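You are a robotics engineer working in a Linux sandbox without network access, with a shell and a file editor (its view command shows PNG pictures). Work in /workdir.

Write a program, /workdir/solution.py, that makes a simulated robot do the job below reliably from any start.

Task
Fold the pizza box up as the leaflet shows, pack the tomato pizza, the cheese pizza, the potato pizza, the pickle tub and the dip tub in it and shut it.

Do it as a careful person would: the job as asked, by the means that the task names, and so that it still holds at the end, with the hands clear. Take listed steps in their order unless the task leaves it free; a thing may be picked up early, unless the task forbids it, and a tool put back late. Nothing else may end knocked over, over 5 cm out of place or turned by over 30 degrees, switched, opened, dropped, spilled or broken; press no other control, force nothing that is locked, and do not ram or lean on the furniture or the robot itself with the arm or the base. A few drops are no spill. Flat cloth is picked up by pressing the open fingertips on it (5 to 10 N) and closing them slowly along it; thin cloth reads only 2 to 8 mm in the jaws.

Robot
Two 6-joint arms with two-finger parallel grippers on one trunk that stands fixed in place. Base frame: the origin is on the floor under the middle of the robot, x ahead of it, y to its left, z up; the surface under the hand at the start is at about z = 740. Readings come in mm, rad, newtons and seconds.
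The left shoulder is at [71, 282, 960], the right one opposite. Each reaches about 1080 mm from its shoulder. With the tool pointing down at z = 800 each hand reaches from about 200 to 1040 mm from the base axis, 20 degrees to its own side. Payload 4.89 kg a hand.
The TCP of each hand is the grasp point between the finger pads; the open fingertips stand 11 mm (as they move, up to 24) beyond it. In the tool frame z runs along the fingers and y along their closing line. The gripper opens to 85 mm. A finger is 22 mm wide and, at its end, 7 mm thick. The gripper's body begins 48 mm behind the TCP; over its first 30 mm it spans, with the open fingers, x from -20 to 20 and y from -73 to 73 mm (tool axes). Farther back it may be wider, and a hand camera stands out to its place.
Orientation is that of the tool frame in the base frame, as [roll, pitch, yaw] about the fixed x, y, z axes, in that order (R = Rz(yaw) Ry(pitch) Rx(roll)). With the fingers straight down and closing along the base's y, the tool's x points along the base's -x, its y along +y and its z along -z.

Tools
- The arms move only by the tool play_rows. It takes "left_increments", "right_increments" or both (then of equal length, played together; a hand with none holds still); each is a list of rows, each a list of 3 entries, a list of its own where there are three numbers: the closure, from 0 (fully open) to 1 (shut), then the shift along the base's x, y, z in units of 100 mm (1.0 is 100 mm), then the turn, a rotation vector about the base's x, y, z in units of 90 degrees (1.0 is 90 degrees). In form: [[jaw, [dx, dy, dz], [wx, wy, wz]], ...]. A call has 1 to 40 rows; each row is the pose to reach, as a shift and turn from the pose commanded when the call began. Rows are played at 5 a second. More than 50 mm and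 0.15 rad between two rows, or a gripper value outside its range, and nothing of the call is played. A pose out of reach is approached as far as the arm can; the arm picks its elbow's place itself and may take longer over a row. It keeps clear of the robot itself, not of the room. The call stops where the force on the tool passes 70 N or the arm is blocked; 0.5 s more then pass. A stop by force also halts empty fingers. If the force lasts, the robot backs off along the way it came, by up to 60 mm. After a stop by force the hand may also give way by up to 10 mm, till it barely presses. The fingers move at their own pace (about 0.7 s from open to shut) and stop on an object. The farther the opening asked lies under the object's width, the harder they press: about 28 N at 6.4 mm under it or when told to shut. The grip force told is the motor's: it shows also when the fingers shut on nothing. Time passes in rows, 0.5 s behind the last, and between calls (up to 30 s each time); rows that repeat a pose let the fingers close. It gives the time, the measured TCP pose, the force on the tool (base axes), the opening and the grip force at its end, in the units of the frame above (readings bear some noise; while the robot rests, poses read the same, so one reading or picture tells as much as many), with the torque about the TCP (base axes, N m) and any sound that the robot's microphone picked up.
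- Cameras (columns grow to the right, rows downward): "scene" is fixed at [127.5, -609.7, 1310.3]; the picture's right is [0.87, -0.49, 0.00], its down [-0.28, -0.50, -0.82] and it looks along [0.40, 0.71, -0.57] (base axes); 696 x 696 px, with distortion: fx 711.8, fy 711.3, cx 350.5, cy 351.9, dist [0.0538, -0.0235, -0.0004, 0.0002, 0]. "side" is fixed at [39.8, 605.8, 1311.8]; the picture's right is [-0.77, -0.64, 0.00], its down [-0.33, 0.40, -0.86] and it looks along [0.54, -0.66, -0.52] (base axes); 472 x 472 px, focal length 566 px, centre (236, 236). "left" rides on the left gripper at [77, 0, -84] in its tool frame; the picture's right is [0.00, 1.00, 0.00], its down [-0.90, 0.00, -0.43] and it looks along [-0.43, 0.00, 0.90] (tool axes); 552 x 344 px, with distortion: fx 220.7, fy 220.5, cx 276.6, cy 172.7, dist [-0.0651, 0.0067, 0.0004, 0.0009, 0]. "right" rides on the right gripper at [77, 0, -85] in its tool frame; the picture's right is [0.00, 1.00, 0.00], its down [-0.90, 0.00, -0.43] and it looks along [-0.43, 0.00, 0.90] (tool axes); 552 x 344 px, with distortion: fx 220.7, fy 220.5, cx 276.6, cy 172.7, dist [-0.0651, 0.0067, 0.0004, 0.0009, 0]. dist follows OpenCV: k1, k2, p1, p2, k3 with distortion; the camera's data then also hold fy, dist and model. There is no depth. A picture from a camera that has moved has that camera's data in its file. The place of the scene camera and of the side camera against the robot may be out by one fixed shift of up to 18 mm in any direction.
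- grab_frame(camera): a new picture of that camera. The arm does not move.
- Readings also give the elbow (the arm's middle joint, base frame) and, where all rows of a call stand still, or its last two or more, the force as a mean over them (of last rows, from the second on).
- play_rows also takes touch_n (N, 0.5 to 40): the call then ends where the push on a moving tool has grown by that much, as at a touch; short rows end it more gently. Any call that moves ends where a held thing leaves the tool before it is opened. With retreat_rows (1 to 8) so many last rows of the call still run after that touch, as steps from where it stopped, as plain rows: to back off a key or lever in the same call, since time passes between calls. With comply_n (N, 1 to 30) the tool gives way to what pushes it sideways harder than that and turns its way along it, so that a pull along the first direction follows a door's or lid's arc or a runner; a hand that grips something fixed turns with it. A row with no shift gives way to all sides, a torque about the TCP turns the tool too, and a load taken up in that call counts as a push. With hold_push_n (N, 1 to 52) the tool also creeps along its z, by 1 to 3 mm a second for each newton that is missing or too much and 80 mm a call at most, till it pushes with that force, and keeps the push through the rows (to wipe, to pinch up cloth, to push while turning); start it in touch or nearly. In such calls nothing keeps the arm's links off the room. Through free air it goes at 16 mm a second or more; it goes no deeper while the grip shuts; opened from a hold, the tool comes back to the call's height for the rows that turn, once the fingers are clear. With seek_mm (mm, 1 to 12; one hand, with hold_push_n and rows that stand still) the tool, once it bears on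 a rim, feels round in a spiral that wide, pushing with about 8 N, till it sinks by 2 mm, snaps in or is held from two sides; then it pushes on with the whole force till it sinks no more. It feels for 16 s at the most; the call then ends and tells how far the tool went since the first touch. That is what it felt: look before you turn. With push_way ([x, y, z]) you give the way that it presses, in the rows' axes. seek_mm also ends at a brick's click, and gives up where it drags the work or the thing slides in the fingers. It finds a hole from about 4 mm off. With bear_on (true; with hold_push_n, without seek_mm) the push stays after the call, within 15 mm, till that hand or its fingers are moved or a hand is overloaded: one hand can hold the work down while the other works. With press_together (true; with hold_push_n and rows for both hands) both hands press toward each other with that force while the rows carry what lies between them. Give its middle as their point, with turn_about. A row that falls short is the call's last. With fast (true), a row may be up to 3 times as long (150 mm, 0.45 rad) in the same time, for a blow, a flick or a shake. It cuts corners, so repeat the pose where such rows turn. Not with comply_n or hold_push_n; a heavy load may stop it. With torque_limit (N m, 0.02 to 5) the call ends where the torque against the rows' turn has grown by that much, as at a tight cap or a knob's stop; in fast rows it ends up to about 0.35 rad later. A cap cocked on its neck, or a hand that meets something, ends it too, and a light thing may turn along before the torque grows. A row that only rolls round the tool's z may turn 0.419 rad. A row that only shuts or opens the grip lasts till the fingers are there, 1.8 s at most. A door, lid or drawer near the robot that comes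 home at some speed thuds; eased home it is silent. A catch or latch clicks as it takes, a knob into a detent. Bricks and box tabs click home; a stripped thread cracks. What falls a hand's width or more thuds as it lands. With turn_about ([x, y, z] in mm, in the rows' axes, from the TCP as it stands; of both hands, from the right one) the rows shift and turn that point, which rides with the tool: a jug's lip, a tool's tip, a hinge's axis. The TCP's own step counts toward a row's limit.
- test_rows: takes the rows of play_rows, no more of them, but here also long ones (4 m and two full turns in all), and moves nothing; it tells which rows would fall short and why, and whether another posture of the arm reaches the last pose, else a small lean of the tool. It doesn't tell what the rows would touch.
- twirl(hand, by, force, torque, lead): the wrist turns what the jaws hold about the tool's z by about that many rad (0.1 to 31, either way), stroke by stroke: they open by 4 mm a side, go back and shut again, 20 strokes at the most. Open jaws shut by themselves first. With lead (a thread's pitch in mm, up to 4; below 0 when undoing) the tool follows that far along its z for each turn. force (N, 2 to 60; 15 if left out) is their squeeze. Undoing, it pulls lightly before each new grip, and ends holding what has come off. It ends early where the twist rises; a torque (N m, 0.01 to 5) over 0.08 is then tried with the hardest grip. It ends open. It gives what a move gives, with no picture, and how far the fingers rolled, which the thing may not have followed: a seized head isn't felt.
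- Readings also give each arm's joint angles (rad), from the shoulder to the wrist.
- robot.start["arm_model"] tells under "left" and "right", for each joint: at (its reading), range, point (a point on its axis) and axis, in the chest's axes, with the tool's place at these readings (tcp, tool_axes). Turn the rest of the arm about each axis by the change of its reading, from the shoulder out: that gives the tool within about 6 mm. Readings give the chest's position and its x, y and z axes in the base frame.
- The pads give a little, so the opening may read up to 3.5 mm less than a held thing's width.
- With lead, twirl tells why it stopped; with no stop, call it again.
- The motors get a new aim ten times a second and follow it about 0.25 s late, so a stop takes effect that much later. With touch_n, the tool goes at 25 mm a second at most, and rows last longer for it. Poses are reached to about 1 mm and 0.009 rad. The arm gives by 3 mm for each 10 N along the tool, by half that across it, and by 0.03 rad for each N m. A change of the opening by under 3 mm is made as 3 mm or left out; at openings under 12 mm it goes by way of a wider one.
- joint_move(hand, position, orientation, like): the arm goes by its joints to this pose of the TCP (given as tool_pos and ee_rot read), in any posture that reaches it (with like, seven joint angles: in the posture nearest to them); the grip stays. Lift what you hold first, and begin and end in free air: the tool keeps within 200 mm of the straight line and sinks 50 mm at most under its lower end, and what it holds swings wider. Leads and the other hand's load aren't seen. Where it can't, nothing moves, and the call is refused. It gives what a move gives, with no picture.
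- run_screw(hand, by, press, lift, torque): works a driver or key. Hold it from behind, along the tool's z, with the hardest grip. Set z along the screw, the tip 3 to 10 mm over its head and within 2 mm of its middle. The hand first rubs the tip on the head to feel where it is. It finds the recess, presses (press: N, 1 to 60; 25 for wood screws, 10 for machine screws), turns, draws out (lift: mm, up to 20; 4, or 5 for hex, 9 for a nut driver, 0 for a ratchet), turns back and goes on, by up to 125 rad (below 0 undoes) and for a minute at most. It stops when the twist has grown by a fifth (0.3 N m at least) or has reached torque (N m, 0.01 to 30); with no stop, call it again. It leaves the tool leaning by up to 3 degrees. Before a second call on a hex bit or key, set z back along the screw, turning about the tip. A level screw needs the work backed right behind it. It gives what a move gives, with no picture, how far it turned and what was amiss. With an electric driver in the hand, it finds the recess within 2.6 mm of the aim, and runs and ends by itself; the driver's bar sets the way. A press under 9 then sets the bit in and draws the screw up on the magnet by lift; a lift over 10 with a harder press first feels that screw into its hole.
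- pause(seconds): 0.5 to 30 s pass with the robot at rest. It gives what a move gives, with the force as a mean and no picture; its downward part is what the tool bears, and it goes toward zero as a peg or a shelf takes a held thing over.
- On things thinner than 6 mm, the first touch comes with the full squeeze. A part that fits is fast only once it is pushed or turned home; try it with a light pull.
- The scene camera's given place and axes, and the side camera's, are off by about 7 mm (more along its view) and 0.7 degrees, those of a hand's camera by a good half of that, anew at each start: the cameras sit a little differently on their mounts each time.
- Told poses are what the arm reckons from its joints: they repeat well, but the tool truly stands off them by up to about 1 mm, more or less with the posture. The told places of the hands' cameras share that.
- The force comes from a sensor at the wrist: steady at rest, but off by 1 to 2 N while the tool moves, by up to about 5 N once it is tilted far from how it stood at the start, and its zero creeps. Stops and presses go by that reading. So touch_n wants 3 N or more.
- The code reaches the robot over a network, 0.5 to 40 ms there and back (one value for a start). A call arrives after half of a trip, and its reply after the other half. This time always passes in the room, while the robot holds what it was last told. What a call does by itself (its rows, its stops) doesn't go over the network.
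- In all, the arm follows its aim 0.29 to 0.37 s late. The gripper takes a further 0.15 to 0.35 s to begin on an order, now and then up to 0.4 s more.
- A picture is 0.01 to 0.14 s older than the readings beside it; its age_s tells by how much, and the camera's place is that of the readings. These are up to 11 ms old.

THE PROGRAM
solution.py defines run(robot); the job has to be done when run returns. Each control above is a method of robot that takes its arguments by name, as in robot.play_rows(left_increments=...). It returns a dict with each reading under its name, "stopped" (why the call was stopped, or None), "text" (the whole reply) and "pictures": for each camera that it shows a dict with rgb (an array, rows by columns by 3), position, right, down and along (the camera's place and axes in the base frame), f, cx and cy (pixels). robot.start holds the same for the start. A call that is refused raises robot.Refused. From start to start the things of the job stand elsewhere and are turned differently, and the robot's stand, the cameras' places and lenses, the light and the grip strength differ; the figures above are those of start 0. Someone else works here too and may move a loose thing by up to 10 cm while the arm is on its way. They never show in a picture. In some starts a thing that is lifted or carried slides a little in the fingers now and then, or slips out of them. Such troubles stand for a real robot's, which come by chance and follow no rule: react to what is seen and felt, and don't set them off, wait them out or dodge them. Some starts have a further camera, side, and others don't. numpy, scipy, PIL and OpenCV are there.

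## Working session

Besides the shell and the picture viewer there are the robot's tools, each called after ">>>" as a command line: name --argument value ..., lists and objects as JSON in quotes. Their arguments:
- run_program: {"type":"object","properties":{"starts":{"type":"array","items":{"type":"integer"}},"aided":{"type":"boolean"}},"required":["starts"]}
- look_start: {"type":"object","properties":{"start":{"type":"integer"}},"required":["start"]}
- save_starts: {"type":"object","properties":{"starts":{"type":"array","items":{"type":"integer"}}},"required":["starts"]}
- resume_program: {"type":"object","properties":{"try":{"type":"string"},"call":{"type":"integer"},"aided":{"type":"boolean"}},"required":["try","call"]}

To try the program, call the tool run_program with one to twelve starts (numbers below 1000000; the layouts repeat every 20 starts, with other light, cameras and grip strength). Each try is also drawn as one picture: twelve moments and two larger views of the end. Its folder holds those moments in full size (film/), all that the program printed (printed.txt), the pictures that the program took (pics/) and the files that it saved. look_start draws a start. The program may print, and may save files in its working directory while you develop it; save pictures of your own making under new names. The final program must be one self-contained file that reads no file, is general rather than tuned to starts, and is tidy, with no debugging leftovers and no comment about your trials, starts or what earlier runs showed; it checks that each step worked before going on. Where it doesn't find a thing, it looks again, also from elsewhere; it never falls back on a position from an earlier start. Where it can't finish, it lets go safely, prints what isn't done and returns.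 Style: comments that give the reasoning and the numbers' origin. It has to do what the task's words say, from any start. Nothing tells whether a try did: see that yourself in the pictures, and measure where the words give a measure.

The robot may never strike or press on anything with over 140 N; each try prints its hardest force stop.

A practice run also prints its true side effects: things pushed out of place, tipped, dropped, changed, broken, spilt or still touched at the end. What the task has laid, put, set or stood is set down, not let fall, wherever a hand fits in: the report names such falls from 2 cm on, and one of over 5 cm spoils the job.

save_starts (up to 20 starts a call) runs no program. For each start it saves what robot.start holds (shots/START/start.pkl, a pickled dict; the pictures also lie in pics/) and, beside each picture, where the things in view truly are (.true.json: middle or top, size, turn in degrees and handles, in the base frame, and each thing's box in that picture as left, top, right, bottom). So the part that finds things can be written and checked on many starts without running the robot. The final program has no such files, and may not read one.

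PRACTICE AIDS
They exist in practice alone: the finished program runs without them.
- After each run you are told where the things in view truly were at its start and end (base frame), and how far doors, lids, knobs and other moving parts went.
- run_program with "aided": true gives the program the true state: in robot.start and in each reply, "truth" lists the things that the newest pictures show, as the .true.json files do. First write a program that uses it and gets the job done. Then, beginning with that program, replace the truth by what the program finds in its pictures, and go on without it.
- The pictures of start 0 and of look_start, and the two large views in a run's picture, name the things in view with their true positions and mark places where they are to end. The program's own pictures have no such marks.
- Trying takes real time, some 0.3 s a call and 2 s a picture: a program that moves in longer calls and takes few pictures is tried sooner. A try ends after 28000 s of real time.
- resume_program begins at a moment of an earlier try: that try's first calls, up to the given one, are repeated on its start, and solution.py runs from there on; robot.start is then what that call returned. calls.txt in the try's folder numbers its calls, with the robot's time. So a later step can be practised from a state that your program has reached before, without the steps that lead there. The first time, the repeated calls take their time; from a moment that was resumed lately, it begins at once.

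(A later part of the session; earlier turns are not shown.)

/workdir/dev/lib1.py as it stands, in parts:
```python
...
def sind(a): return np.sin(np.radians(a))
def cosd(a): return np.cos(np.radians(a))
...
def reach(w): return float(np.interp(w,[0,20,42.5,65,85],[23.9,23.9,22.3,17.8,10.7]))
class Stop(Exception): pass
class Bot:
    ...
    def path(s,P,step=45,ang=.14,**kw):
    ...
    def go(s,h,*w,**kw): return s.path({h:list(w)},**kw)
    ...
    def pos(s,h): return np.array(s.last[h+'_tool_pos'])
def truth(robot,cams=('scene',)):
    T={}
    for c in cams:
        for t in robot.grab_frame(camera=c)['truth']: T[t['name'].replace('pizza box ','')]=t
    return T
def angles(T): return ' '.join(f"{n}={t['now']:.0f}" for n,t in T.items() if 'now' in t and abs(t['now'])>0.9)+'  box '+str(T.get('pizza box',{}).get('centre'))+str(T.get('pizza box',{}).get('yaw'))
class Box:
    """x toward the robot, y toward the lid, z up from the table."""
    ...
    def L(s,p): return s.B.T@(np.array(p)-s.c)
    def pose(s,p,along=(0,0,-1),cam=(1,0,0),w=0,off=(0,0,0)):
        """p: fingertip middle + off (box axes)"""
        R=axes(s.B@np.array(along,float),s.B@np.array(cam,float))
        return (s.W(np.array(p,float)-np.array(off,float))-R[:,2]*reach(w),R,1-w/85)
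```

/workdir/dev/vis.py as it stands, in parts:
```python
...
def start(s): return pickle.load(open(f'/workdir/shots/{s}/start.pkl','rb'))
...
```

>>> run_program --starts '[4,1,6,16]' --aided true

```text
start 4: the program crashed; ended at 0 s after 0 calls; force stops 0; side effects: none; picture: runs/013_start4/film.png
truly, at the start (base frame, mm): pizza box middle [573.0, 74.0, 741.0], turned -179.0 degrees; tomato pizza middle [774.0, 33.0, 750.0], turned 125.0 degrees; pizza box inside top [573.0, 72.0, 743.0], turned -179.0 degrees; cheese pizza middle [790.0, -258.0, 750.0], turned 56.0 degrees; potato pizza middle [772.0, 156.0, 750.0], turned 110.0 degrees; pickle tub middle [729.0, 255.0, 750.0], turned -178.0 degrees; dip tub middle [765.0, -143.0, 750.0], turned 103.0 degrees; pizza box inner wall middle [569.0, 245.0, 741.0], turned to 0.0 degrees (shut 90.0, open 0.0); pizza box left lid wing middle [679.0, -154.0, 741.0], turned to 0.0 degrees (shut 90.0, open 0.0); pizza box wall top middle [569.0, 218.0, 741.0], turned to -0.0 degrees (shut 90.0, open 0.0); pizza box lid middle [578.0, -154.0, 741.0], turned to 0.0 degrees (shut 90.0, open 0.0); pizza box lid flap middle [581.0, -260.0, 741.0], turned to 0.0 degrees (shut 90.0, open 0.0); pizza box front wall middle [570.0, 190.0, 741.0], turned to -0.0 degrees (shut 90.0, open 0.0); pizza box left front ear middle [681.0, 194.0, 741.0], turned to -0.0 degrees (shut 90.0, open 0.0); pizza box left back ear middle [687.0, -39.0, 741.0], turned to 0.0 degrees (shut 90.0, open 0.0); pizza box back wall middle [576.0, -43.0, 741.0], turned to -0.0 degrees (shut 90.0, open 0.0)
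truly, at the end (base frame, mm): pizza box middle [573.0, 74.0, 741.0], turned -179.0 degrees; tomato pizza middle [774.0, 33.0, 750.0], turned 125.0 degrees; pizza box inside top [573.0, 72.0, 743.0], turned -179.0 degrees; cheese pizza middle [790.0, -258.0, 750.0], turned 56.0 degrees; potato pizza middle [772.0, 156.0, 750.0], turned 110.0 degrees; pickle tub middle [729.0, 255.0, 750.0], turned -178.0 degrees; dip tub middle [765.0, -143.0, 750.0], turned 103.0 degrees; pizza box inner wall middle [569.0, 245.0, 741.0], turned to 0.0 degrees (shut 90.0, open 0.0); pizza box left lid wing middle [679.0, -154.0, 741.0], turned to 0.0 degrees (shut 90.0, open 0.0); pizza box wall top middle [569.0, 218.0, 741.0], turned to -0.0 degrees (shut 90.0, open 0.0); pizza box lid middle [578.0, -154.0, 741.0], turned to 0.0 degrees (shut 90.0, open 0.0); pizza box lid flap middle [581.0, -260.0, 741.0], turned to 0.0 degrees (shut 90.0, open 0.0); pizza box front wall middle [570.0, 190.0, 741.0], turned to -0.0 degrees (shut 90.0, open 0.0); pizza box left front ear middle [681.0, 194.0, 741.0], turned to -0.0 degrees (shut 90.0, open 0.0); pizza box left back ear middle [687.0, -39.0, 741.0], turned to 0.0 degrees (shut 90.0, open 0.0); pizza box back wall middle [576.0, -43.0, 741.0], turned to -0.0 degrees (shut 90.0, open 0.0)
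truly, parts that move: pizza box inner wall turns from 90 (shut) to 0 (open) degrees: 0 at the start, 0 to 0 on the way, 0 at the end; pizza box left lid wing turns from 90 (shut) to 0 (open) degrees: 0 at the start, 0 to 0 on the way, 0 at the end; pizza box wall top turns from 90 (shut) to 0 (open) degrees: -0 at the start, -0 to -0 on the way, -0 at the end; pizza box lid turns from 90 (shut) to 0 (open) degrees: 0 at the start, 0 to 0 on the way, 0 at the end; pizza box lid flap turns from 90 (shut) to 0 (open) degrees: 0 at the start, 0 to 0 on the way, 0 at the end; pizza box front wall turns from 90 (shut) to 0 (open) degrees: -0 at the start, -0 to -0 on the way, -0 at the end; pizza box left front ear turns from 90 (shut) to 0 (open) degrees: -0 at the start, -0 to -0 on the way, -0 at the end; pizza box left back ear turns from 90 (shut) to 0 (open) degrees: 0 at the start, 0 to 0 on the way, 0 at the end
Traceback (most recent call last):
  File "solution.py", line 77, in run
    rows,dl,lean={446:(1,4,0),473:(2,4,0),425:(1,6,5),509:(3,4,5)}[int(bx.c[0])]
                 ~~~~~~~~~~~~~~~~~~~~~~~~~~~~~~~~~~~~~~~~~~~~~~~~~^^^^^^^^^^^^^^
KeyError: 573

start 1: the program ran to its end; ended at 27 s after 21 calls; force stops 0; side effects: pz box is still touched; picture: runs/013_start1/film.png
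truly, at the start (base frame, mm): pizza box middle [446.0, 108.0, 741.0], turned -175.0 degrees; tomato pizza middle [715.0, 140.0, 750.0], turned 161.0 degrees; pizza box inside top [446.0, 106.0, 743.0], turned -175.0 degrees; cheese pizza middle [709.0, 32.0, 750.0], turned 150.0 degrees; potato pizza middle [713.0, -93.0, 750.0], turned 161.0 degrees; pickle tub middle [677.0, 241.0, 750.0], turned 35.0 degrees; dip tub middle [715.0, -184.0, 750.0], turned -140.0 degrees; pizza box left front ear middle [547.0, 234.0, 741.0], turned to -0.0 degrees (shut 90.0, open 0.0); pizza box left lid wing middle [565.0, -114.0, 741.0], turned to 0.0 degrees (shut 90.0, open 0.0); pizza box inner wall middle [433.0, 279.0, 741.0], turned to 0.0 degrees (shut 90.0, open 0.0); pizza box wall top middle [435.0, 252.0, 741.0], turned to -0.0 degrees (shut 90.0, open 0.0); pizza box front wall middle [437.0, 224.0, 741.0], turned to -0.0 degrees (shut 90.0, open 0.0); pizza box left side middle [557.0, 117.0, 741.0], turned to 0.0 degrees (shut 90.0, open 0.0); pizza box lid flap middle [473.0, -225.0, 741.0], turned to 0.0 degrees (shut 90.0, open 0.0); pizza box lid middle [464.0, -119.0, 741.0], turned to 0.0 degrees (shut 90.0, open 0.0); pizza box left back ear middle [566.0, 1.0, 741.0], turned to 0.0 degrees (shut 90.0, open 0.0)
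truly, at the end (base frame, mm): pizza box middle [450.0, 109.0, 741.0], turned -175.0 degrees; tomato pizza middle [715.0, 140.0, 750.0], turned 161.0 degrees; pizza box inside top [450.0, 107.0, 743.0], turned -175.0 degrees; cheese pizza middle [709.0, 32.0, 750.0], turned 150.0 degrees; potato pizza middle [713.0, -93.0, 750.0], turned 161.0 degrees; pickle tub middle [677.0, 241.0, 750.0], turned 35.0 degrees; dip tub middle [715.0, -184.0, 750.0], turned -140.0 degrees; pizza box right side middle [340.0, 99.0, 742.0], turned to 0.3 degrees (shut 90.0, open 0.0); pizza box front wall middle [440.0, 224.0, 742.0], turned to 0.2 degrees (shut 90.0, open 0.0); pizza box wall top middle [438.0, 252.0, 742.0], turned to -0.0 degrees (shut 90.0, open 0.0); pizza box left side middle [561.0, 118.0, 744.0], turned to 5.0 degrees (shut 90.0, open 0.0); pizza box right front ear middle [330.0, 216.0, 742.0], turned to 0.0 degrees (shut 90.0, open 0.0); pizza box inner wall middle [436.0, 279.0, 742.0], turned to -0.0 degrees (shut 90.0, open 0.0); pizza box left front ear middle [551.0, 235.0, 744.0], turned to 0.0 degrees (shut 90.0, open 0.0); pizza box right back ear middle [350.0, -16.0, 742.0], turned to 0.1 degrees (shut 90.0, open 0.0); pizza box back wall middle [460.0, -7.0, 742.0], turned to 0.1 degrees (shut 90.0, open 0.0)
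truly, parts that move: pizza box left front ear turns from 90 (shut) to 0 (open) degrees: -0 at the start, -0 to -0 on the way, 0 at the end; pizza box left lid wing turns from 90 (shut) to 0 (open) degrees: 0 at the start, 0 to 0 on the way, 0 at the end; pizza box inner wall turns from 90 (shut) to 0 (open) degrees: 0 at the start, 0 to 0 on the way, -0 at the end; pizza box wall top turns from 90 (shut) to 0 (open) degrees: -0 at the start, -0 to -0 on the way, -0 at the end; pizza box front wall turns from 90 (shut) to 0 (open) degrees: -0 at the start, -0 to 0.2 on the way, 0.2 at the end; pizza box left side turns from 90 (shut) to 0 (open) degrees: 0 at the start, 0 to 5 on the way, 5 at the end; pizza box lid flap turns from 90 (shut) to 0 (open) degrees: 0 at the start, 0 to 0 on the way, 0 at the end; pizza box lid turns from 90 (shut) to 0 (open) degrees: 0 at the start, 0 to 0 on the way, 0 at the end
variant 1 4 0
table [-153.4   -9.5   24.1] [ 0.5 -0.1 -0.1] [ 5.   0.4 34.4]  14
edge [-146.7  -10.1   25. ] [-2.2 -0.3 -0.2] [ 5.1  0.2 34.7]  20
z0 0.2003029466225144 e 135.62336479184975
loaded [-146.5  -10.4   24.3] [-10.9  -1.7   0. ] [ 5.2  0.  34.7]  25
lift [-130.8   -9.6   53.9] [ 0.6  0.1 -0.3] [ 4.6  0.6 34. ] left side=5  box [446.0, 108.0, 741.0]-176.0 29
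free [-160.6  -10.3   64.1] [ 1.   0.7 -0.1] [ 5.8  0.6 34.8] left side=5  box [446.0, 108.0, 741.0]-176.0 33
table [153.3 -10.6  24. ] [0.3 0.3 0.5] [ 4.8  0.6 34.1]  48
edge [146.3  -9.9  25.2] [ 1.1 -0.3 -0.9] [ 4.4  0.2 34.2]  54
z0 0.10004978285667224 e 135.342782717397
loaded [145.7 -10.2  23.9] [11.9  1.5  6.5] [ 3.3  0.5 34.2]  58
lift [130.5  -9.4  54.2] [ 0.1 -0.1 -0.4] [-0.8 -4.2 34.7] left side=5  box [450.0, 109.0, 741.0]-175.0 61
free [160.5 -10.2  63.4] [-0.1 -0.3 -1. ] [-1.  -4.1 35.3] left side=5  box [450.0, 109.0, 741.0]-175.0 65

start 6: the program ran to its end; ended at 29 s after 21 calls; force stops 0; side effects: pz box is still touched; picture: runs/013_start6/film.png
truly, at the start (base frame, mm): pizza box middle [509.0, 21.0, 741.0], turned -170.0 degrees; tomato pizza middle [765.0, 108.0, 750.0], turned 124.0 degrees; pizza box inside top [510.0, 20.0, 743.0], turned -170.0 degrees; cheese pizza middle [728.0, -128.0, 750.0], turned 83.0 degrees; potato pizza middle [749.0, -263.0, 750.0], turned 123.0 degrees; pickle tub middle [718.0, -27.0, 750.0], turned 129.0 degrees; dip tub middle [611.0, -397.0, 750.0], turned 17.0 degrees; pizza box lid flap middle [566.0, -308.0, 741.0], turned to 0.0 degrees (shut 90.0, open 0.0); pizza box front wall middle [490.0, 136.0, 741.0], turned to -0.0 degrees (shut 90.0, open 0.0); pizza box left front ear middle [599.0, 156.0, 741.0], turned to -0.0 degrees (shut 90.0, open 0.0); small croquette middle [520.0, -515.0, 759.0], turned -90.0 degrees; pizza box wall top middle [485.0, 164.0, 741.0], turned to -0.0 degrees (shut 90.0, open 0.0); pizza box inner wall middle [480.0, 191.0, 741.0], turned to 0.0 degrees (shut 90.0, open 0.0); pizza box left side middle [619.0, 40.0, 741.0], turned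 to 0.0 degrees (shut 90.0, open 0.0); pizza box lid middle [548.0, -203.0, 741.0], turned to 0.0 degrees (shut 90.0, open 0.0); chicken bite middle [442.0, -510.0, 758.0], turned -90.0 degrees
truly, at the end (base frame, mm): pizza box middle [511.0, 21.0, 741.0], turned -170.0 degrees; tomato pizza middle [765.0, 108.0, 750.0], turned 124.0 degrees; pizza box inside top [511.0, 20.0, 743.0], turned -170.0 degrees; cheese pizza middle [728.0, -128.0, 750.0], turned 83.0 degrees; potato pizza middle [749.0, -263.0, 750.0], turned 123.0 degrees; pickle tub middle [718.0, -27.0, 750.0], turned 129.0 degrees; dip tub middle [611.0, -397.0, 750.0], turned 17.0 degrees; pizza box right side middle [401.0, 3.0, 741.0], turned to 0.0 degrees (shut 90.0, open 0.0); pizza box front wall middle [491.0, 136.0, 742.0], turned to 0.1 degrees (shut 90.0, open 0.0); pizza box wall top middle [487.0, 163.0, 742.0], turned to -0.0 degrees (shut 90.0, open 0.0); pizza box left side middle [620.0, 40.0, 748.0], turned to 15.2 degrees (shut 90.0, open 0.0); pizza box right front ear middle [382.0, 118.0, 742.0], turned to 0.0 degrees (shut 90.0, open 0.0); pizza box left front ear middle [600.0, 156.0, 748.0], turned to 0.0 degrees (shut 90.0, open 0.0); pizza box inner wall middle [482.0, 190.0, 742.0], turned to -0.0 degrees (shut 90.0, open 0.0); pizza box right back ear middle [421.0, -111.0, 742.0], turned to 0.1 degrees (shut 90.0, open 0.0); pizza box back wall middle [531.0, -93.0, 741.0], turned to 0.1 degrees (shut 90.0, open 0.0)
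truly, parts that move: pizza box lid flap turns from 90 (shut) to 0 (open) degrees: 0 at the start, 0 to 0 on the way, 0 at the end; pizza box front wall turns from 90 (shut) to 0 (open) degrees: -0 at the start, -0 to 0.1 on the way, 0.1 at the end; pizza box left front ear turns from 90 (shut) to 0 (open) degrees: -0 at the start, -0 to -0 on the way, 0 at the end; pizza box wall top turns from 90 (shut) to 0 (open) degrees: -0 at the start, -0 to -0 on the way, -0 at the end; pizza box inner wall turns from 90 (shut) to 0 (open) degrees: 0 at the start, 0 to 0 on the way, -0 at the end; pizza box left side turns from 90 (shut) to 0 (open) degrees: 0 at the start, 0 to 40.9 on the way, 15.2 at the end; pizza box lid turns from 90 (shut) to 0 (open) degrees: 0 at the start, 0 to 0 on the way, 0 at the end; pizza box right side turns from 90 (shut) to 0 (open) degrees: 0 at the start, 0 to 0.1 on the way, 0 at the end
variant 3 4 5
table [-151.9  -10.    24.4] [-0.7  1.1  1.9] [ 7.7 -1.1 36.1]  16
edge [-145.3   -9.7   25.2] [-1.8  0.6  0.3] [ 7.9 -1.4 36.3]  21
z0 -0.3744415623690822 e 136.50845591751877
loaded [-144.8  -10.    24.6] [-10.5  -0.1   1.5] [ 8.4 -1.4 36.3]  25
lift [-133.4   -9.8   56.8] [-10.3  -0.8   0.9] [ 8.  -1.2 36.4] left side=41  box [510.0, 21.0, 741.0]-170.0 30
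free [-158.2   -9.8   65.4] [ 0.4  0.3 -0.6] [ 7.5 -1.2 35.8] left side=15  box [510.0, 21.0, 741.0]-170.0 33
table [152.5 -10.   24.5] [ 0.5 -0.2 -0.2] [ 6.4  0.9 35.6]  46
edge [143.3  -9.8  25.4] [ 0.   0.  -0.5] [ 5.3 -0.4 35.2]  52
z0 -0.26831868150877036 e 134.38855051560844
loaded [143.  -10.2  24.5] [12.4 -1.   8.2] [ 3.7 -0.8 34.6]  56
lift [127.7  -9.8  54.8] [-0.  -0.7  0.2] [ 2.2 -0.4 34.6] left side=15  box [511.0, 21.0, 741.0]-170.0 60
free [158.9  -9.9  64.9] [-2.  -0.2  0.3] [ 2.1 -1.1 34.7] left side=15  box [511.0, 21.0, 741.0]-170.0 64

start 16: the program ran to its end; ended at 27 s after 21 calls; force stops 0; side effects: pz box is still touched; picture: runs/013_start16/film.png
truly, at the start (base frame, mm): pizza box middle [473.0, 3.0, 741.0], turned 175.0 degrees; tomato pizza middle [749.0, 117.0, 750.0], turned 171.0 degrees; pizza box inside top [473.0, 2.0, 743.0], turned 175.0 degrees; cheese pizza middle [781.0, -15.0, 750.0], turned 79.0 degrees; potato pizza middle [751.0, -121.0, 750.0], turned 164.0 degrees; pickle tub middle [793.0, 213.0, 750.0], turned 169.0 degrees; dip tub middle [774.0, -252.0, 750.0], turned 20.0 degrees; pizza box left lid wing middle [555.0, -234.0, 741.0], turned to 0.0 degrees (shut 90.0, open 0.0); small croquette middle [520.0, -415.0, 759.0], turned -90.0 degrees; pizza box lid flap middle [446.0, -329.0, 741.0], turned to 0.0 degrees (shut 90.0, open 0.0); pizza box lid middle [455.0, -223.0, 741.0], turned to 0.0 degrees (shut 90.0, open 0.0); chicken bite middle [442.0, -410.0, 758.0], turned -90.0 degrees; pizza box left back ear middle [574.0, -121.0, 741.0], turned to 0.0 degrees (shut 90.0, open 0.0); pizza box left front ear middle [593.0, 112.0, 741.0], turned to -0.0 degrees (shut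 90.0, open 0.0); chicken bite middle [442.0, -477.0, 758.0], turned -90.0 degrees; glazed rib middle [520.0, -514.0, 758.0], turned -90.0 degrees
truly, at the end (base frame, mm): pizza box middle [475.0, 3.0, 741.0], turned 176.0 degrees; tomato pizza middle [749.0, 117.0, 750.0], turned 171.0 degrees; pizza box inside top [475.0, 1.0, 743.0], turned 176.0 degrees; cheese pizza middle [781.0, -15.0, 750.0], turned 79.0 degrees; potato pizza middle [751.0, -121.0, 750.0], turned 164.0 degrees; pickle tub middle [793.0, 213.0, 750.0], turned 169.0 degrees; dip tub middle [774.0, -252.0, 750.0], turned 20.0 degrees; pizza box right side middle [365.0, 12.0, 748.0], turned to 15.8 degrees (shut 90.0, open 0.0); pizza box front wall middle [484.0, 119.0, 741.0], turned to 0.0 degrees (shut 90.0, open 0.0); pizza box wall top middle [486.0, 147.0, 742.0], turned to -0.0 degrees (shut 90.0, open 0.0); pizza box left side middle [585.0, -6.0, 748.0], turned to 14.2 degrees (shut 90.0, open 0.0); pizza box right front ear middle [374.0, 129.0, 748.0], turned to 0.0 degrees (shut 90.0, open 0.0); pizza box left front ear middle [594.0, 111.0, 748.0], turned to 0.0 degrees (shut 90.0, open 0.0); pizza box inner wall middle [488.0, 174.0, 742.0], turned to -0.0 degrees (shut 90.0, open 0.0); pizza box right back ear middle [356.0, -104.0, 748.0], turned to 0.1 degrees (shut 90.0, open 0.0); pizza box back wall middle [466.0, -113.0, 741.0], turned to 0.1 degrees (shut 90.0, open 0.0)
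truly, parts that move: pizza box left lid wing turns from 90 (shut) to 0 (open) degrees: 0 at the start, 0 to 0 on the way, 0 at the end; pizza box lid flap turns from 90 (shut) to 0 (open) degrees: 0 at the start, 0 to 0 on the way, 0 at the end; pizza box lid turns from 90 (shut) to 0 (open) degrees: 0 at the start, 0 to 0 on the way, 0 at the end; pizza box left back ear turns from 90 (shut) to 0 (open) degrees: 0 at the start, 0 to 0 on the way, 0 at the end; pizza box left front ear turns from 90 (shut) to 0 (open) degrees: -0 at the start, -0 to -0 on the way, 0 at the end; pizza box front wall turns from 90 (shut) to 0 (open) degrees: -0 at the start, -0 to -0 on the way, 0 at the end; pizza box left side turns from 90 (shut) to 0 (open) degrees: 0 at the start, 0 to 39.5 on the way, 14.2 at the end; pizza box wall top turns from 90 (shut) to 0 (open) degrees: -0 at the start, -0 to -0 on the way, -0 at the end
variant 2 4 0
table [-153.4   -9.8   24.3] [-0.5 -0.5  0.4] [ 8.9 -0.3 34.8]  14
edge [-145.5   -9.7   25.8] [-2.7  0.3 -0.1] [ 9.3 -0.6 35.9]  20
z0 0.4000303117118166 e 134.55454253319823
loaded [-145.4  -10.    24.2] [-8.4  1.9  4.4] [ 9.  -0.2 35.6]  24
lift [-134.3   -9.7   56.2] [-10.8   0.2   2.8] [ 8.9 -0.9 35.4] left side=40  box [473.0, 3.0, 741.0]175.0 29
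free [-161.    -9.9   62.5] [-0.2  1.4  0.1] [ 8.5 -0.6 35.3] left side=14  box [473.0, 3.0, 741.0]175.0 32
table [153.3 -10.7  17.4] [-0.7  0.7  0.4] [ 7.6 -0.3 35.1]  47
edge [146.5 -10.5  17.5] [-0.4  0.6 -0.3] [ 6.1 -0.3 34.4]  52
z0 -6.500000000000002 e 135.51815794500985
loaded [145.9 -10.   14.8] [9.2 0.7 1.8] [ 5.4 -0.3 34.4]  56
lift [133.7  -9.7  47.2] [9.2 1.9 0.8] [ 2.8  0.5 33.9] right side=41 left side=14  box [475.0, 3.0, 741.0]176.0 59
free [160.8  -9.6  63.8] [-1.   0.8  0.1] [ 2.3  0.5 34. ] right side=16 left side=14  box [475.0, 3.0, 741.0]176.0 63
```

```bash
cd /workdir
cat > dev/steps1.py <<'E'
T0=time.time()
class Job:
    def __init__(s,robot,T):
        s.r=robot; s.b=Bot(robot); s.bx=Box(T['pizza box']['centre'],T['pizza box']['yaw']); s.A,s.B=s.bx.front,s.bx.lid
    def rep(s,tag,h,*cams):
        print(tag,s.tip(h),s.F(h),angles(truth(s.r,cams)) if cams else '',round(time.time()-T0))
    def tip(s,h):
        R=Rot.from_euler('xyz',s.b.last[h+'_ee_rot']).as_matrix()
        return s.bx.L(s.b.pos(h)+R[:,2]*reach(s.b.last[h+'_width']))
    def F(s,h): return s.bx.B.T@s.b.F(h)
    def hold(s,h,t,y=20,also=None,n=35):
        al=(0,-t*sind(30),-cosd(30)); P={h:[s.bx.pose((0,t*y,80),al),s.bx.pose((0,t*y,7),al)]}
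        if also: P.update(also)
        s.b.path(P); s.b.go(h,*[(None,)]*6,hold_push_n=n,bear_on=True,push_way=[0,0,-1])
    def lift(s,h,hinge,out,L,N=10.5,top=56,rows=4,cam=(1,0,0),half=11):
        b,bx=s.b,s.bx; out=np.array(out,float); hinge=np.array(hinge,float)
        P=lambda r,z: bx.pose(hinge+out*(r+half)+Z*z,cam=cam)
        rz=lambda: ((s.tip(h)-hinge)@out-half,s.tip(h)[2])
        for k in range(4):
            b.go(h,P(L+8,30),P(L+8,4),step=25)
            b.go(h,P(L+8,-5),step=1.5,touch_n=4); z0=rz()[1]
            b.go(h,P(L+8,z0+.8),P(L+5,z0+.8)); F0=s.F(h)
            b.go(h,P(L-8,z0+.8),step=1.2,touch_n=4); e=rz()[0]
            r,z=e-.4*N,z0-(1.5 if out[0]<0 else .3)
            b.go(h,P(e+1,z0),P(r,z),P(r,z))
            for i in range(3):
                F=s.F(h)-F0; n=F@out; up=rz()[1]-z0
                print('  load',round(e,1),round(z0,1),'n',round(n,1),'fz',round(F[2],1),'r',round(rz()[0],1),'up',round(up,1))
                dz=-up-.4 if up>.25 and F[2]<1.5 else (F[2]-2)/3 if F[2]>3 and z0>-3 else 0
                dr=(n-N)*.4 if abs(n-N)>1.5 else 0
                if not dz and not dr or i==2: break
                r+=np.clip(dr,-2,2); z+=dz; b.go(h,P(r,z),P(r,z))
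            b.go(h,*[P(e-L+(r-e+L)*cosd(a),z0+(r-e+L)*sind(a)) for a in np.linspace(0,top,rows+1)[1:]])
            n=(s.F(h)-F0)@out; print('  lifted',round(n,1),s.F(h)-F0)
            if n>.35*N: return e-L
            b.go(h,P(L+10,60))
        raise Stop('lift')
    def side(s,sx,hold):
        b,bx,h=s.b,s.bx,s.B; L=49.6
        de=s.lift(h,(sx*86.4,-10,0),(sx,0,0),L)
        def arc(a,y=45,d=10):
            lean=np.interp(a,[25,75],[25,0]); u=np.array([sx*sind(lean),0,cosd(lean)]); n=np.array([-sx*cosd(lean),0,sind(lean)])
            r=L if a+lean<90 else L-d
            C=np.array([sx*(86.4+de+r*cosd(a)+1.5*sind(a)),y,1.5+r*sind(a)-1.5*cosd(a)])
            return bx.pose(C-(d*u if a+lean<90 else 0)-11*n,-u)
        p=arc(26)
        b.go(h,bx.pose((sx*140,-10,42)),bx.pose((sx*158,10,35)),(p[0]+bx.B@X*sx*14,p[1]),*[arc(a) for a in list(range(26,136,8))+[140]],step=20); s.rep('over',h,'side')
        s.r.pause(seconds=hold)
        b.go(h,*[arc(a) for a in range(130,59,-14)],bx.pose((sx*140,90,90)),step=30); s.rep('rest',h,'side')
    def ear(s,h,sx,t,top=170,hold=1):
        b,bx=s.b,s.bx
        def at(a,z=13,r=38):
            d=np.array([-sx*sind(a),t*cosd(a),0]); n=np.array([sx*cosd(a),t*sind(a),0])
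            return bx.pose(np.array([sx*86.4,t*88.3,z])+r*d+n*(1.5+11*abs(n[0])+13*abs(n[1])))
        b.go(h,at(-30,80),at(-30,20),*[at(a) for a in list(range(-15,top,15))+[top]],*[(None,)]*int(hold*5),step=25); s.rep('ear',h,h)
        b.go(h,at(145),at(120),at(110,40),at(110,90),step=25); s.rep('ear rest',h,h)
E
cat dev/lib1.py dev/steps1.py > solution.py; cat >> solution.py <<'E'
def run(robot):
    j=Job(robot,{t['name']:t for t in robot.start['truth']}); b,bx=j.b,j.bx
    hold={446:10,473:20,509:30}[int(bx.c[0])]
    j.hold(j.A,-1,also={j.B:[bx.pose((-160,60,150)),bx.pose((-160,0,60))]})
    j.side(-1,hold); b.go(j.B,bx.pose((150,110,90)),bx.pose((160,0,70)))
    j.side(1,hold)
    j.ear(j.B,1,1); j.ear(j.B,-1,1)
    b.path({j.A:[bx.pose((0,-40,100),(0,sind(30),-cosd(30))),bx.pose((0,-200,120))],j.B:[bx.pose((0,120,120))]})
    j.hold(j.B,1)
    j.ear(j.A,1,-1); j.ear(j.A,-1,-1)
    b.go(j.A,bx.pose((0,-200,160))); j.rep('end',j.A,'side','scene',j.A)
E
```

```text
(no output)
```

>>> run_program --starts '[1,6,16]' --aided true

```text
start 1: the program crashed; ended at 110 s after 68 calls; force stops 0; side effects: pz box is still touched; picture: runs/014_start1/film.png
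truly, at the start (base frame, mm): pizza box middle [446.0, 108.0, 741.0], turned -175.0 degrees; tomato pizza middle [715.0, 140.0, 750.0], turned 161.0 degrees; pizza box inside top [446.0, 106.0, 743.0], turned -175.0 degrees; cheese pizza middle [709.0, 32.0, 750.0], turned 150.0 degrees; potato pizza middle [713.0, -93.0, 750.0], turned 161.0 degrees; pickle tub middle [677.0, 241.0, 750.0], turned 35.0 degrees; dip tub middle [715.0, -184.0, 750.0], turned -140.0 degrees; pizza box left front ear middle [547.0, 234.0, 741.0], turned to -0.0 degrees (shut 90.0, open 0.0); pizza box left lid wing middle [565.0, -114.0, 741.0], turned to 0.0 degrees (shut 90.0, open 0.0); pizza box inner wall middle [433.0, 279.0, 741.0], turned to 0.0 degrees (shut 90.0, open 0.0); pizza box wall top middle [435.0, 252.0, 741.0], turned to -0.0 degrees (shut 90.0, open 0.0); pizza box front wall middle [437.0, 224.0, 741.0], turned to -0.0 degrees (shut 90.0, open 0.0); pizza box left side middle [557.0, 117.0, 741.0], turned to 0.0 degrees (shut 90.0, open 0.0); pizza box lid flap middle [473.0, -225.0, 741.0], turned to 0.0 degrees (shut 90.0, open 0.0); pizza box lid middle [464.0, -119.0, 741.0], turned to 0.0 degrees (shut 90.0, open 0.0); pizza box left back ear middle [566.0, 1.0, 741.0], turned to 0.0 degrees (shut 90.0, open 0.0)
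truly, at the end (base frame, mm): pizza box middle [449.0, 108.0, 741.0], turned -175.0 degrees; tomato pizza middle [715.0, 140.0, 750.0], turned 161.0 degrees; pizza box inside top [449.0, 106.0, 743.0], turned -175.0 degrees; cheese pizza middle [709.0, 32.0, 750.0], turned 150.0 degrees; potato pizza middle [713.0, -93.0, 750.0], turned 161.0 degrees; pickle tub middle [677.0, 241.0, 750.0], turned 35.0 degrees; dip tub middle [715.0, -184.0, 750.0], turned -140.0 degrees; pizza box front wall middle [439.0, 224.0, 742.0], turned to 0.0 degrees (shut 90.0, open 0.0); pizza box right side middle [338.0, 99.0, 741.0], turned to 0.0 degrees (shut 90.0, open 0.0); pizza box left side middle [539.0, 115.0, 766.0], turned to 80.9 degrees (shut 90.0, open 0.0); pizza box wall top middle [437.0, 252.0, 742.0], turned to -0.0 degrees (shut 90.0, open 0.0); pizza box left front ear middle [530.0, 232.0, 766.0], turned to -1.0 degrees (shut 90.0, open 0.0); pizza box inner wall middle [435.0, 279.0, 742.0], turned to -0.0 degrees (shut 90.0, open 0.0); pizza box right front ear middle [329.0, 216.0, 742.0], turned to 0.0 degrees (shut 90.0, open 0.0); pizza box back wall middle [458.0, -8.0, 741.0], turned to 0.1 degrees (shut 90.0, open 0.0); pizza box right back ear middle [348.0, -16.0, 742.0], turned to 0.1 degrees (shut 90.0, open 0.0)
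truly, parts that move: pizza box left front ear turns from 90 (shut) to 0 (open) degrees: -0 at the start, -4.4 to -0 on the way, -1 at the end; pizza box left lid wing turns from 90 (shut) to 0 (open) degrees: 0 at the start, 0 to 0 on the way, 0 at the end; pizza box inner wall turns from 90 (shut) to 0 (open) degrees: 0 at the start, 0 to 0 on the way, -0 at the end; pizza box wall top turns from 90 (shut) to 0 (open) degrees: -0 at the start, -0 to -0 on the way, -0 at the end; pizza box front wall turns from 90 (shut) to 0 (open) degrees: -0 at the start, -0 to -0 on the way, 0 at the end; pizza box left side turns from 90 (shut) to 0 (open) degrees: 0 at the start, 0 to 136.7 on the way, 80.9 at the end; pizza box lid flap turns from 90 (shut) to 0 (open) degrees: 0 at the start, 0 to 0 on the way, 0 at the end; pizza box lid turns from 90 (shut) to 0 (open) degrees: 0 at the start, 0 to 0 on the way, 0 at the end
  load 49.2 0.1 n 10.8 fz 1.1 r 49.2 up 0.0
  lifted -0.4 [0.4 0.9 0.8]
  load 49.2 0.4 n 9.8 fz 1.3 r 49.2 up -0.1
  lifted -0.5 [ 0.5  0.2 -0.3]
  load 49.6 0.3 n 10.0 fz 1.0 r 49.5 up 0.1
  lifted 0.6 [-0.6  0.2 -1.3]
  load 49.4 0.2 n 11.3 fz 1.4 r 49.6 up 0.1
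  lifted 9.2 [-9.2 -1.6  2.8]
over [-69.9  44.8  30.1] [-5.3 -0.2  4.3] left side=136 left back ear=-2 left front ear=-2  box [446.0, 108.0, 741.0]-176.0 107
rest [-140.    89.8   89.7] [-0.1 -0.4 -0.8] left side=81 left back ear=-1 left front ear=-1  box [446.0, 108.0, 741.0]-176.0 131
  load 48.6 0.0 n 9.4 fz 2.6 r 48.2 up 0.3
  lifted 0.8 [0.8 0.8 0.1]
  load 47.6 0.1 n 10.2 fz 3.7 r 47.2 up 0.0
  load 47.6 0.1 n 10.1 fz 3.8 r 47.1 up 0.0
  load 47.6 0.1 n 9.7 fz 1.8 r 47.0 up 0.1
  lifted -0.2 [-0.2  1.1 -0.9]
  load 46.6 0.2 n 10.9 fz 3.6 r 46.5 up -0.3
  load 46.6 0.2 n 10.9 fz 3.6 r 46.4 up -0.3
  load 46.6 0.2 n 10.2 fz 1.3 r 46.4 up -0.3
  lifted -0.8 [-0.8 -0.3 -0.5]
  load 46.3 0.2 n 10.8 fz 3.8 r 46.4 up 0.0
  load 46.3 0.2 n 10.2 fz 1.3 r 46.3 up 0.0
  lifted -0.5 [-0.5  0.4 -0.8]
Traceback (most recent call last):
  File "solution.py", line 134, in run
    j.side(1,hold)
    ~~~~~~^^^^^^^^
  File "solution.py", line 112, in side
    de=s.lift(h,(sx*86.4,-10,0),(sx,0,0),L)
  File "solution.py", line 109, in lift
    raise Stop('lift')
<run_path>.Stop: lift

start 6: the program crashed; ended at 154 s after 54 calls; force stops 1, the hardest at 70 N; side effects: pz box is still touched; pz box right front ear is still touched; picture: runs/014_start6/film.png
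truly, at the start (base frame, mm): pizza box middle [509.0, 21.0, 741.0], turned -170.0 degrees; tomato pizza middle [765.0, 108.0, 750.0], turned 124.0 degrees; pizza box inside top [510.0, 20.0, 743.0], turned -170.0 degrees; cheese pizza middle [728.0, -128.0, 750.0], turned 83.0 degrees; potato pizza middle [749.0, -263.0, 750.0], turned 123.0 degrees; pickle tub middle [718.0, -27.0, 750.0], turned 129.0 degrees; dip tub middle [611.0, -397.0, 750.0], turned 17.0 degrees; pizza box lid flap middle [566.0, -308.0, 741.0], turned to 0.0 degrees (shut 90.0, open 0.0); pizza box front wall middle [490.0, 136.0, 741.0], turned to -0.0 degrees (shut 90.0, open 0.0); pizza box left front ear middle [599.0, 156.0, 741.0], turned to -0.0 degrees (shut 90.0, open 0.0); small croquette middle [520.0, -515.0, 759.0], turned -90.0 degrees; pizza box wall top middle [485.0, 164.0, 741.0], turned to -0.0 degrees (shut 90.0, open 0.0); pizza box inner wall middle [480.0, 191.0, 741.0], turned to 0.0 degrees (shut 90.0, open 0.0); pizza box left side middle [619.0, 40.0, 741.0], turned to 0.0 degrees (shut 90.0, open 0.0); pizza box lid middle [548.0, -203.0, 741.0], turned to 0.0 degrees (shut 90.0, open 0.0); chicken bite middle [442.0, -510.0, 758.0], turned -90.0 degrees
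truly, at the end (base frame, mm): pizza box middle [524.0, 21.0, 741.0], turned -176.0 degrees; tomato pizza middle [765.0, 108.0, 750.0], turned 124.0 degrees; pizza box inside top [524.0, 19.0, 743.0], turned -176.0 degrees; cheese pizza middle [728.0, -128.0, 750.0], turned 83.0 degrees; potato pizza middle [749.0, -263.0, 750.0], turned 123.0 degrees; pickle tub middle [718.0, -27.0, 750.0], turned 129.0 degrees; dip tub middle [611.0, -397.0, 750.0], turned 17.0 degrees; pizza box right front ear middle [435.0, 131.0, 766.0], turned to 14.0 degrees (shut 90.0, open 0.0); pizza box right back ear middle [470.0, -71.0, 767.0], turned to 90.8 degrees (shut 90.0, open 0.0); pizza box right side middle [437.0, 14.0, 766.0], turned to 88.4 degrees (shut 90.0, open 0.0); pizza box back wall middle [532.0, -95.0, 742.0], turned to 0.1 degrees (shut 90.0, open 0.0); pizza box left back ear middle [595.0, -65.0, 771.0], turned to 84.9 degrees (shut 90.0, open 0.0); pizza box front wall middle [515.0, 137.0, 742.0], turned to 0.2 degrees (shut 90.0, open 0.0); pizza box left side middle [615.0, 27.0, 766.0], turned to 77.1 degrees (shut 90.0, open 0.0); pizza box wall top middle [513.0, 164.0, 742.0], turned to 1.1 degrees (shut 90.0, open 0.0); pizza box inner wall middle [511.0, 192.0, 742.0], turned to 0.1 degrees (shut 90.0, open 0.0)
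truly, parts that move: pizza box lid flap turns from 90 (shut) to 0 (open) degrees: 0 at the start, 0 to 0 on the way, 0 at the end; pizza box front wall turns from 90 (shut) to 0 (open) degrees: -0 at the start, -0 to 0.2 on the way, 0.2 at the end; pizza box left front ear turns from 90 (shut) to 0 (open) degrees: -0 at the start, -4.4 to -0 on the way, -0.9 at the end; pizza box wall top turns from 90 (shut) to 0 (open) degrees: -0 at the start, -0 to 1.1 on the way, 1.1 at the end; pizza box inner wall turns from 90 (shut) to 0 (open) degrees: 0 at the start, 0 to 0.1 on the way, 0.1 at the end; pizza box left side turns from 90 (shut) to 0 (open) degrees: 0 at the start, 0 to 136.6 on the way, 77.1 at the end; pizza box lid turns from 90 (shut) to 0 (open) degrees: 0 at the start, 0 to 0 on the way, -0 at the end; pizza box right side turns from 90 (shut) to 0 (open) degrees: 0 at the start, 0 to 138.2 on the way, 88.4 at the end
over [-70.2  45.   30.4] [-4.6 -1.   4.2] left side=136 left back ear=-2 left front ear=-2  box [510.0, 21.0, 741.0]-170.0 65
rest [-139.6   90.1   88.9] [-0.6 -0.1 -0.7] left side=81 left back ear=-1 left front ear=-1  box [510.0, 21.0, 741.0]-170.0 122
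  load 48.0 -0.2 n 11.7 fz 5.7 r 47.2 up 0.3
  load 48.0 -0.2 n 9.1 fz 2.3 r 47.0 up 0.3
  lifted 0.2 [ 0.2 -0.2 -0.2]
  load 45.7 -0.2 n 11.9 fz 4.1 r 45.8 up 0.1
  load 45.7 -0.2 n 12.5 fz 2.0 r 45.7 up 0.1
  load 45.7 -0.2 n 8.7 fz 1.1 r 45.7 up 0.1
  lifted 7.9 [7.9 1.  3.6]
over [66.  45.5 28.8] [7.7 1.8 4.2] right side=137 right back ear=-4 left side=81 right front ear=-4 left front ear=-1  box [512.0, 21.0, 741.0]-170.0 198
rest [139.4  90.   89.7] [ 0.2  0.9 -1.2] right side=82 left side=81  box [513.0, 22.0, 741.0]-170.0 265
ear [65.3 53.9 12.9] [-1.4 -0.2  0.1] right back ear=170 right side=78 left side=81  box [513.0, 22.0, 741.0]-170.0 279
ear rest [44.7 91.9 90. ] [-1.   0.9 -0.7] right back ear=91 left side=81 right side=78  box [513.0, 22.0, 741.0]-170.0 284
ear [-65.9  53.8  12.8] [ 0.1 -0.3  0.3] left back ear=160 left side=78 right side=78 right back ear=91  box [513.0, 22.0, 741.0]-170.0 301
ear rest [-44.8  92.   89.7] [ 0.2  0.7 -0.6] left back ear=85 right side=78 left side=77 right back ear=91  box [513.0, 22.0, 741.0]-170.0 306
SHORT left [  0.4  -0.8 -13. ]
Traceback (most recent call last):
  File "solution.py", line 138, in run
    j.ear(j.A,1,-1); j.ear(j.A,-1,-1)
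    ~~~~~^^^^^^^^^^
  File "solution.py", line 127, in ear
    b.go(h,at(-30,80),at(-30,20),*[at(a) for a in list(range(-15,top,15))+[top]],*[(None,)]*int(hold*5),step=25); s.rep('ear',h,h)
    ~~~~^^^^^^^^^^^^^^^^^^^^^^^^^^^^^^^^^^^^^^^^^^^^^^^^^^^^^^^^^^^^^^^^^^^^^^^^^^^^^^^^^^^^^^^^^^^^^^^^^^^^^^^^
  File "solution.py", line 52, in go
    def go(s,h,*w,**kw): return s.path({h:list(w)},**kw)
                                ~~~~~~^^^^^^^^^^^^^^^^^^
  File "solution.py", line 44, in path
    if 'as much' not in s.last['stopped']: raise Stop(s.last['stopped'])
                                           ^^^^^^^^^^^^^^^^^^^^^^^^^^^^^
<run_path>.Stop: stopped in row 18 (left hand): the force on the tool passed its limit at 70 N (the readings are from after the stop); the commanded pose is now the measured one

start 16: the program crashed; ended at 108 s after 37 calls; force stops 1, the hardest at 70 N; side effects: pz box is still touched; pz box right front ear is still touched; picture: runs/014_start16/film.png
truly, at the start (base frame, mm): pizza box middle [473.0, 3.0, 741.0], turned 175.0 degrees; tomato pizza middle [749.0, 117.0, 750.0], turned 171.0 degrees; pizza box inside top [473.0, 2.0, 743.0], turned 175.0 degrees; cheese pizza middle [781.0, -15.0, 750.0], turned 79.0 degrees; potato pizza middle [751.0, -121.0, 750.0], turned 164.0 degrees; pickle tub middle [793.0, 213.0, 750.0], turned 169.0 degrees; dip tub middle [774.0, -252.0, 750.0], turned 20.0 degrees; pizza box left lid wing middle [555.0, -234.0, 741.0], turned to 0.0 degrees (shut 90.0, open 0.0); small croquette middle [520.0, -415.0, 759.0], turned -90.0 degrees; pizza box lid flap middle [446.0, -329.0, 741.0], turned to 0.0 degrees (shut 90.0, open 0.0); pizza box lid middle [455.0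, -223.0, 741.0], turned to 0.0 degrees (shut 90.0, open 0.0); chicken bite middle [442.0, -410.0, 758.0], turned -90.0 degrees; pizza box left back ear middle [574.0, -121.0, 741.0], turned to 0.0 degrees (shut 90.0, open 0.0); pizza box left front ear middle [593.0, 112.0, 741.0], turned to -0.0 degrees (shut 90.0, open 0.0); chicken bite middle [442.0, -477.0, 758.0], turned -90.0 degrees; glazed rib middle [520.0, -514.0, 758.0], turned -90.0 degrees
truly, at the end (base frame, mm): pizza box middle [489.0, -3.0, 741.0], turned 168.0 degrees; tomato pizza middle [749.0, 117.0, 750.0], turned 171.0 degrees; pizza box inside top [489.0, -5.0, 743.0], turned 168.0 degrees; cheese pizza middle [781.0, -15.0, 750.0], turned 79.0 degrees; potato pizza middle [751.0, -121.0, 750.0], turned 164.0 degrees; pickle tub middle [793.0, 213.0, 750.0], turned 169.0 degrees; dip tub middle [774.0, -252.0, 750.0], turned 20.0 degrees; pizza box right front ear middle [440.0, 126.0, 766.0], turned to 18.3 degrees (shut 90.0, open 0.0); pizza box right back ear middle [414.0, -77.0, 765.0], turned to 89.2 degrees (shut 90.0, open 0.0); pizza box right side middle [406.0, 15.0, 766.0], turned to 92.1 degrees (shut 90.0, open 0.0); pizza box back wall middle [464.0, -117.0, 741.0], turned to 0.0 degrees (shut 90.0, open 0.0); pizza box left back ear middle [533.0, -106.0, 771.0], turned to 86.0 degrees (shut 90.0, open 0.0); pizza box front wall middle [515.0, 110.0, 742.0], turned to 0.6 degrees (shut 90.0, open 0.0); pizza box wall top middle [521.0, 137.0, 742.0], turned to 0.1 degrees (shut 90.0, open 0.0); pizza box left side middle [579.0, -23.0, 766.0], turned to 77.7 degrees (shut 90.0, open 0.0); pizza box inner wall middle [527.0, 164.0, 742.0], turned to -0.0 degrees (shut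 90.0, open 0.0)
truly, parts that move: pizza box left lid wing turns from 90 (shut) to 0 (open) degrees: 0 at the start, 0 to 0 on the way, 0 at the end; pizza box lid flap turns from 90 (shut) to 0 (open) degrees: 0 at the start, 0 to 0 on the way, 0 at the end; pizza box lid turns from 90 (shut) to 0 (open) degrees: 0 at the start, 0 to 0 on the way, -0 at the end; pizza box left back ear turns from 90 (shut) to 0 (open) degrees: 0 at the start, -6.4 to 161.8 on the way, 86 at the end; pizza box left front ear turns from 90 (shut) to 0 (open) degrees: -0 at the start, -6.4 to -0 on the way, -0.8 at the end; pizza box front wall turns from 90 (shut) to 0 (open) degrees: -0 at the start, -0 to 0.6 on the way, 0.6 at the end; pizza box left side turns from 90 (shut) to 0 (open) degrees: 0 at the start, 0 to 137.7 on the way, 77.7 at the end; pizza box wall top turns from 90 (shut) to 0 (open) degrees: -0 at the start, -0 to 0.1 on the way, 0.1 at the end
  load 48.2 0.4 n 10.8 fz 1.3 r 48.1 up -0.1
  lifted 9.7 [-9.7  0.1  5.3]
over [-69.1  45.3  30.1] [-7.2  2.5  3.3] left side=136 left back ear=-3 left front ear=-3  box [473.0, 3.0, 741.0]175.0 42
rest [-140.1   89.9   89.6] [-0.8  0.2 -0.4] left side=82  box [473.0, 3.0, 741.0]175.0 84
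  load 49.6 -4.9 n 9.1 fz 0.5 r 48.8 up -0.5
  lifted 10.0 [10.   0.4  5.6]
over [68.5 45.  29.9] [ 3.3 -0.6  3.6] right side=135 right back ear=-1 left side=82 right front ear=-1  box [475.0, 3.0, 741.0]176.0 123
rest [140.1  90.4  89.1] [ 0.2  0.9 -0.3] left side=82 right side=81 right back ear=-1 right front ear=-1  box [476.0, 3.0, 741.0]176.0 166
ear [64.3 53.4 12.8] [-1.3  1.   0.2] right back ear=167 right side=77 left side=82 right front ear=-1  box [476.0, 3.0, 741.0]176.0 179
ear rest [44.8 91.9 89.7] [-0.4  0.9  0.2] right back ear=89 left side=82 right side=77 right front ear=-1  box [476.0, 3.0, 741.0]176.0 184
ear [-65.7  53.   12.8] [-0.3  0.8  0.5] left back ear=162 left side=78 right side=77 right front ear=-1 right back ear=89  box [476.0, 3.0, 741.0]176.0 200
ear rest [-45.1  91.4  90.1] [-1.   0.5 -0.2] left back ear=86 left side=78 right side=77 right front ear=-1 right back ear=89  box [476.0, 3.0, 741.0]176.0 205
SHORT left [ -0.   -0.3 -11.7]
Traceback (most recent call last):
  File "solution.py", line 138, in run
    j.ear(j.A,1,-1); j.ear(j.A,-1,-1)
    ~~~~~^^^^^^^^^^
  File "solution.py", line 127, in ear
    b.go(h,at(-30,80),at(-30,20),*[at(a) for a in list(range(-15,top,15))+[top]],*[(None,)]*int(hold*5),step=25); s.rep('ear',h,h)
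    ~~~~^^^^^^^^^^^^^^^^^^^^^^^^^^^^^^^^^^^^^^^^^^^^^^^^^^^^^^^^^^^^^^^^^^^^^^^^^^^^^^^^^^^^^^^^^^^^^^^^^^^^^^^^
  File "solution.py", line 52, in go
    def go(s,h,*w,**kw): return s.path({h:list(w)},**kw)
                                ~~~~~~^^^^^^^^^^^^^^^^^^
  File "solution.py", line 44, in path
    if 'as much' not in s.last['stopped']: raise Stop(s.last['stopped'])
                                           ^^^^^^^^^^^^^^^^^^^^^^^^^^^^^
<run_path>.Stop: stopped in row 18 (left hand): the force on the tool passed its limit at 70 N (the readings are from after the stop); the commanded pose is now the measured one
```

```bash
cd /workdir
python3 - <<'E'
s=open('dev/steps1.py').read()
s=s.replace("def lift(s,h,hinge,out,L,N=10.5,top=56,rows=4,cam=(1,0,0),half=11):","def lift(s,h,hinge,out,L,N=10.5,top=56,rows=4,cam=(1,0,0),half=11,tries=4):").replace("for k in range(4):","for k in range(tries):")
s=s.replace("            b.go(h,*[P(e-L+(r-e+L)*cosd(a),z0+(r-e+L)*sind(a)) for a in np.linspace(0,top,rows+1)[1:]])\n",
"""            if rows: b.go(h,*[P(e-L+(r-e+L)*cosd(a),z0+(r-e+L)*sind(a)) for a in np.linspace(0,top,rows+1)[1:]])
            else:
                for a in (2,4,6,9,12,15,19,25):
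                    b.go(h,P(e-L+(r-e+L)*cosd(a),z0+(r-e+L)*sind(a))); F=s.F(h)-F0; print('   a',a,np.array(rz())-[0,z0],round(F@out,1),round(F[2],1))
""").replace("        raise Stop('lift')","        print('FAILED')")
open('dev/steps1.py','w').write(s)
E
cat dev/lib1.py dev/steps1.py > solution.py; cat >> solution.py <<'E'
def run(robot):
    j=Job(robot,{t['name']:t for t in robot.start['truth']}); b,bx=j.b,j.bx
    V={446:[(10,0),(17,0)],573:[(17,4),(17,8)],509:[(17,8),(17,4)],425:[(14,8),(21,6)]}[int(bx.c[0])]
    j.hold(j.A,-1,also={j.B:[bx.pose((-160,60,150)),bx.pose((-160,0,60))]},n=40)
    for sx,(N,rows) in zip((-1,1),V):
        print('variant',sx,N,rows)
        j.lift(j.B,(sx*86.4,-10,0),(sx,0,0),49.6,N=N,rows=rows,tries=2)
        if sx<0: b.go(j.B,bx.pose((-150,0,60)),bx.pose((-150,110,90)),bx.pose((150,110,90)),bx.pose((160,0,70)))
E
```

```text
(no output)
```

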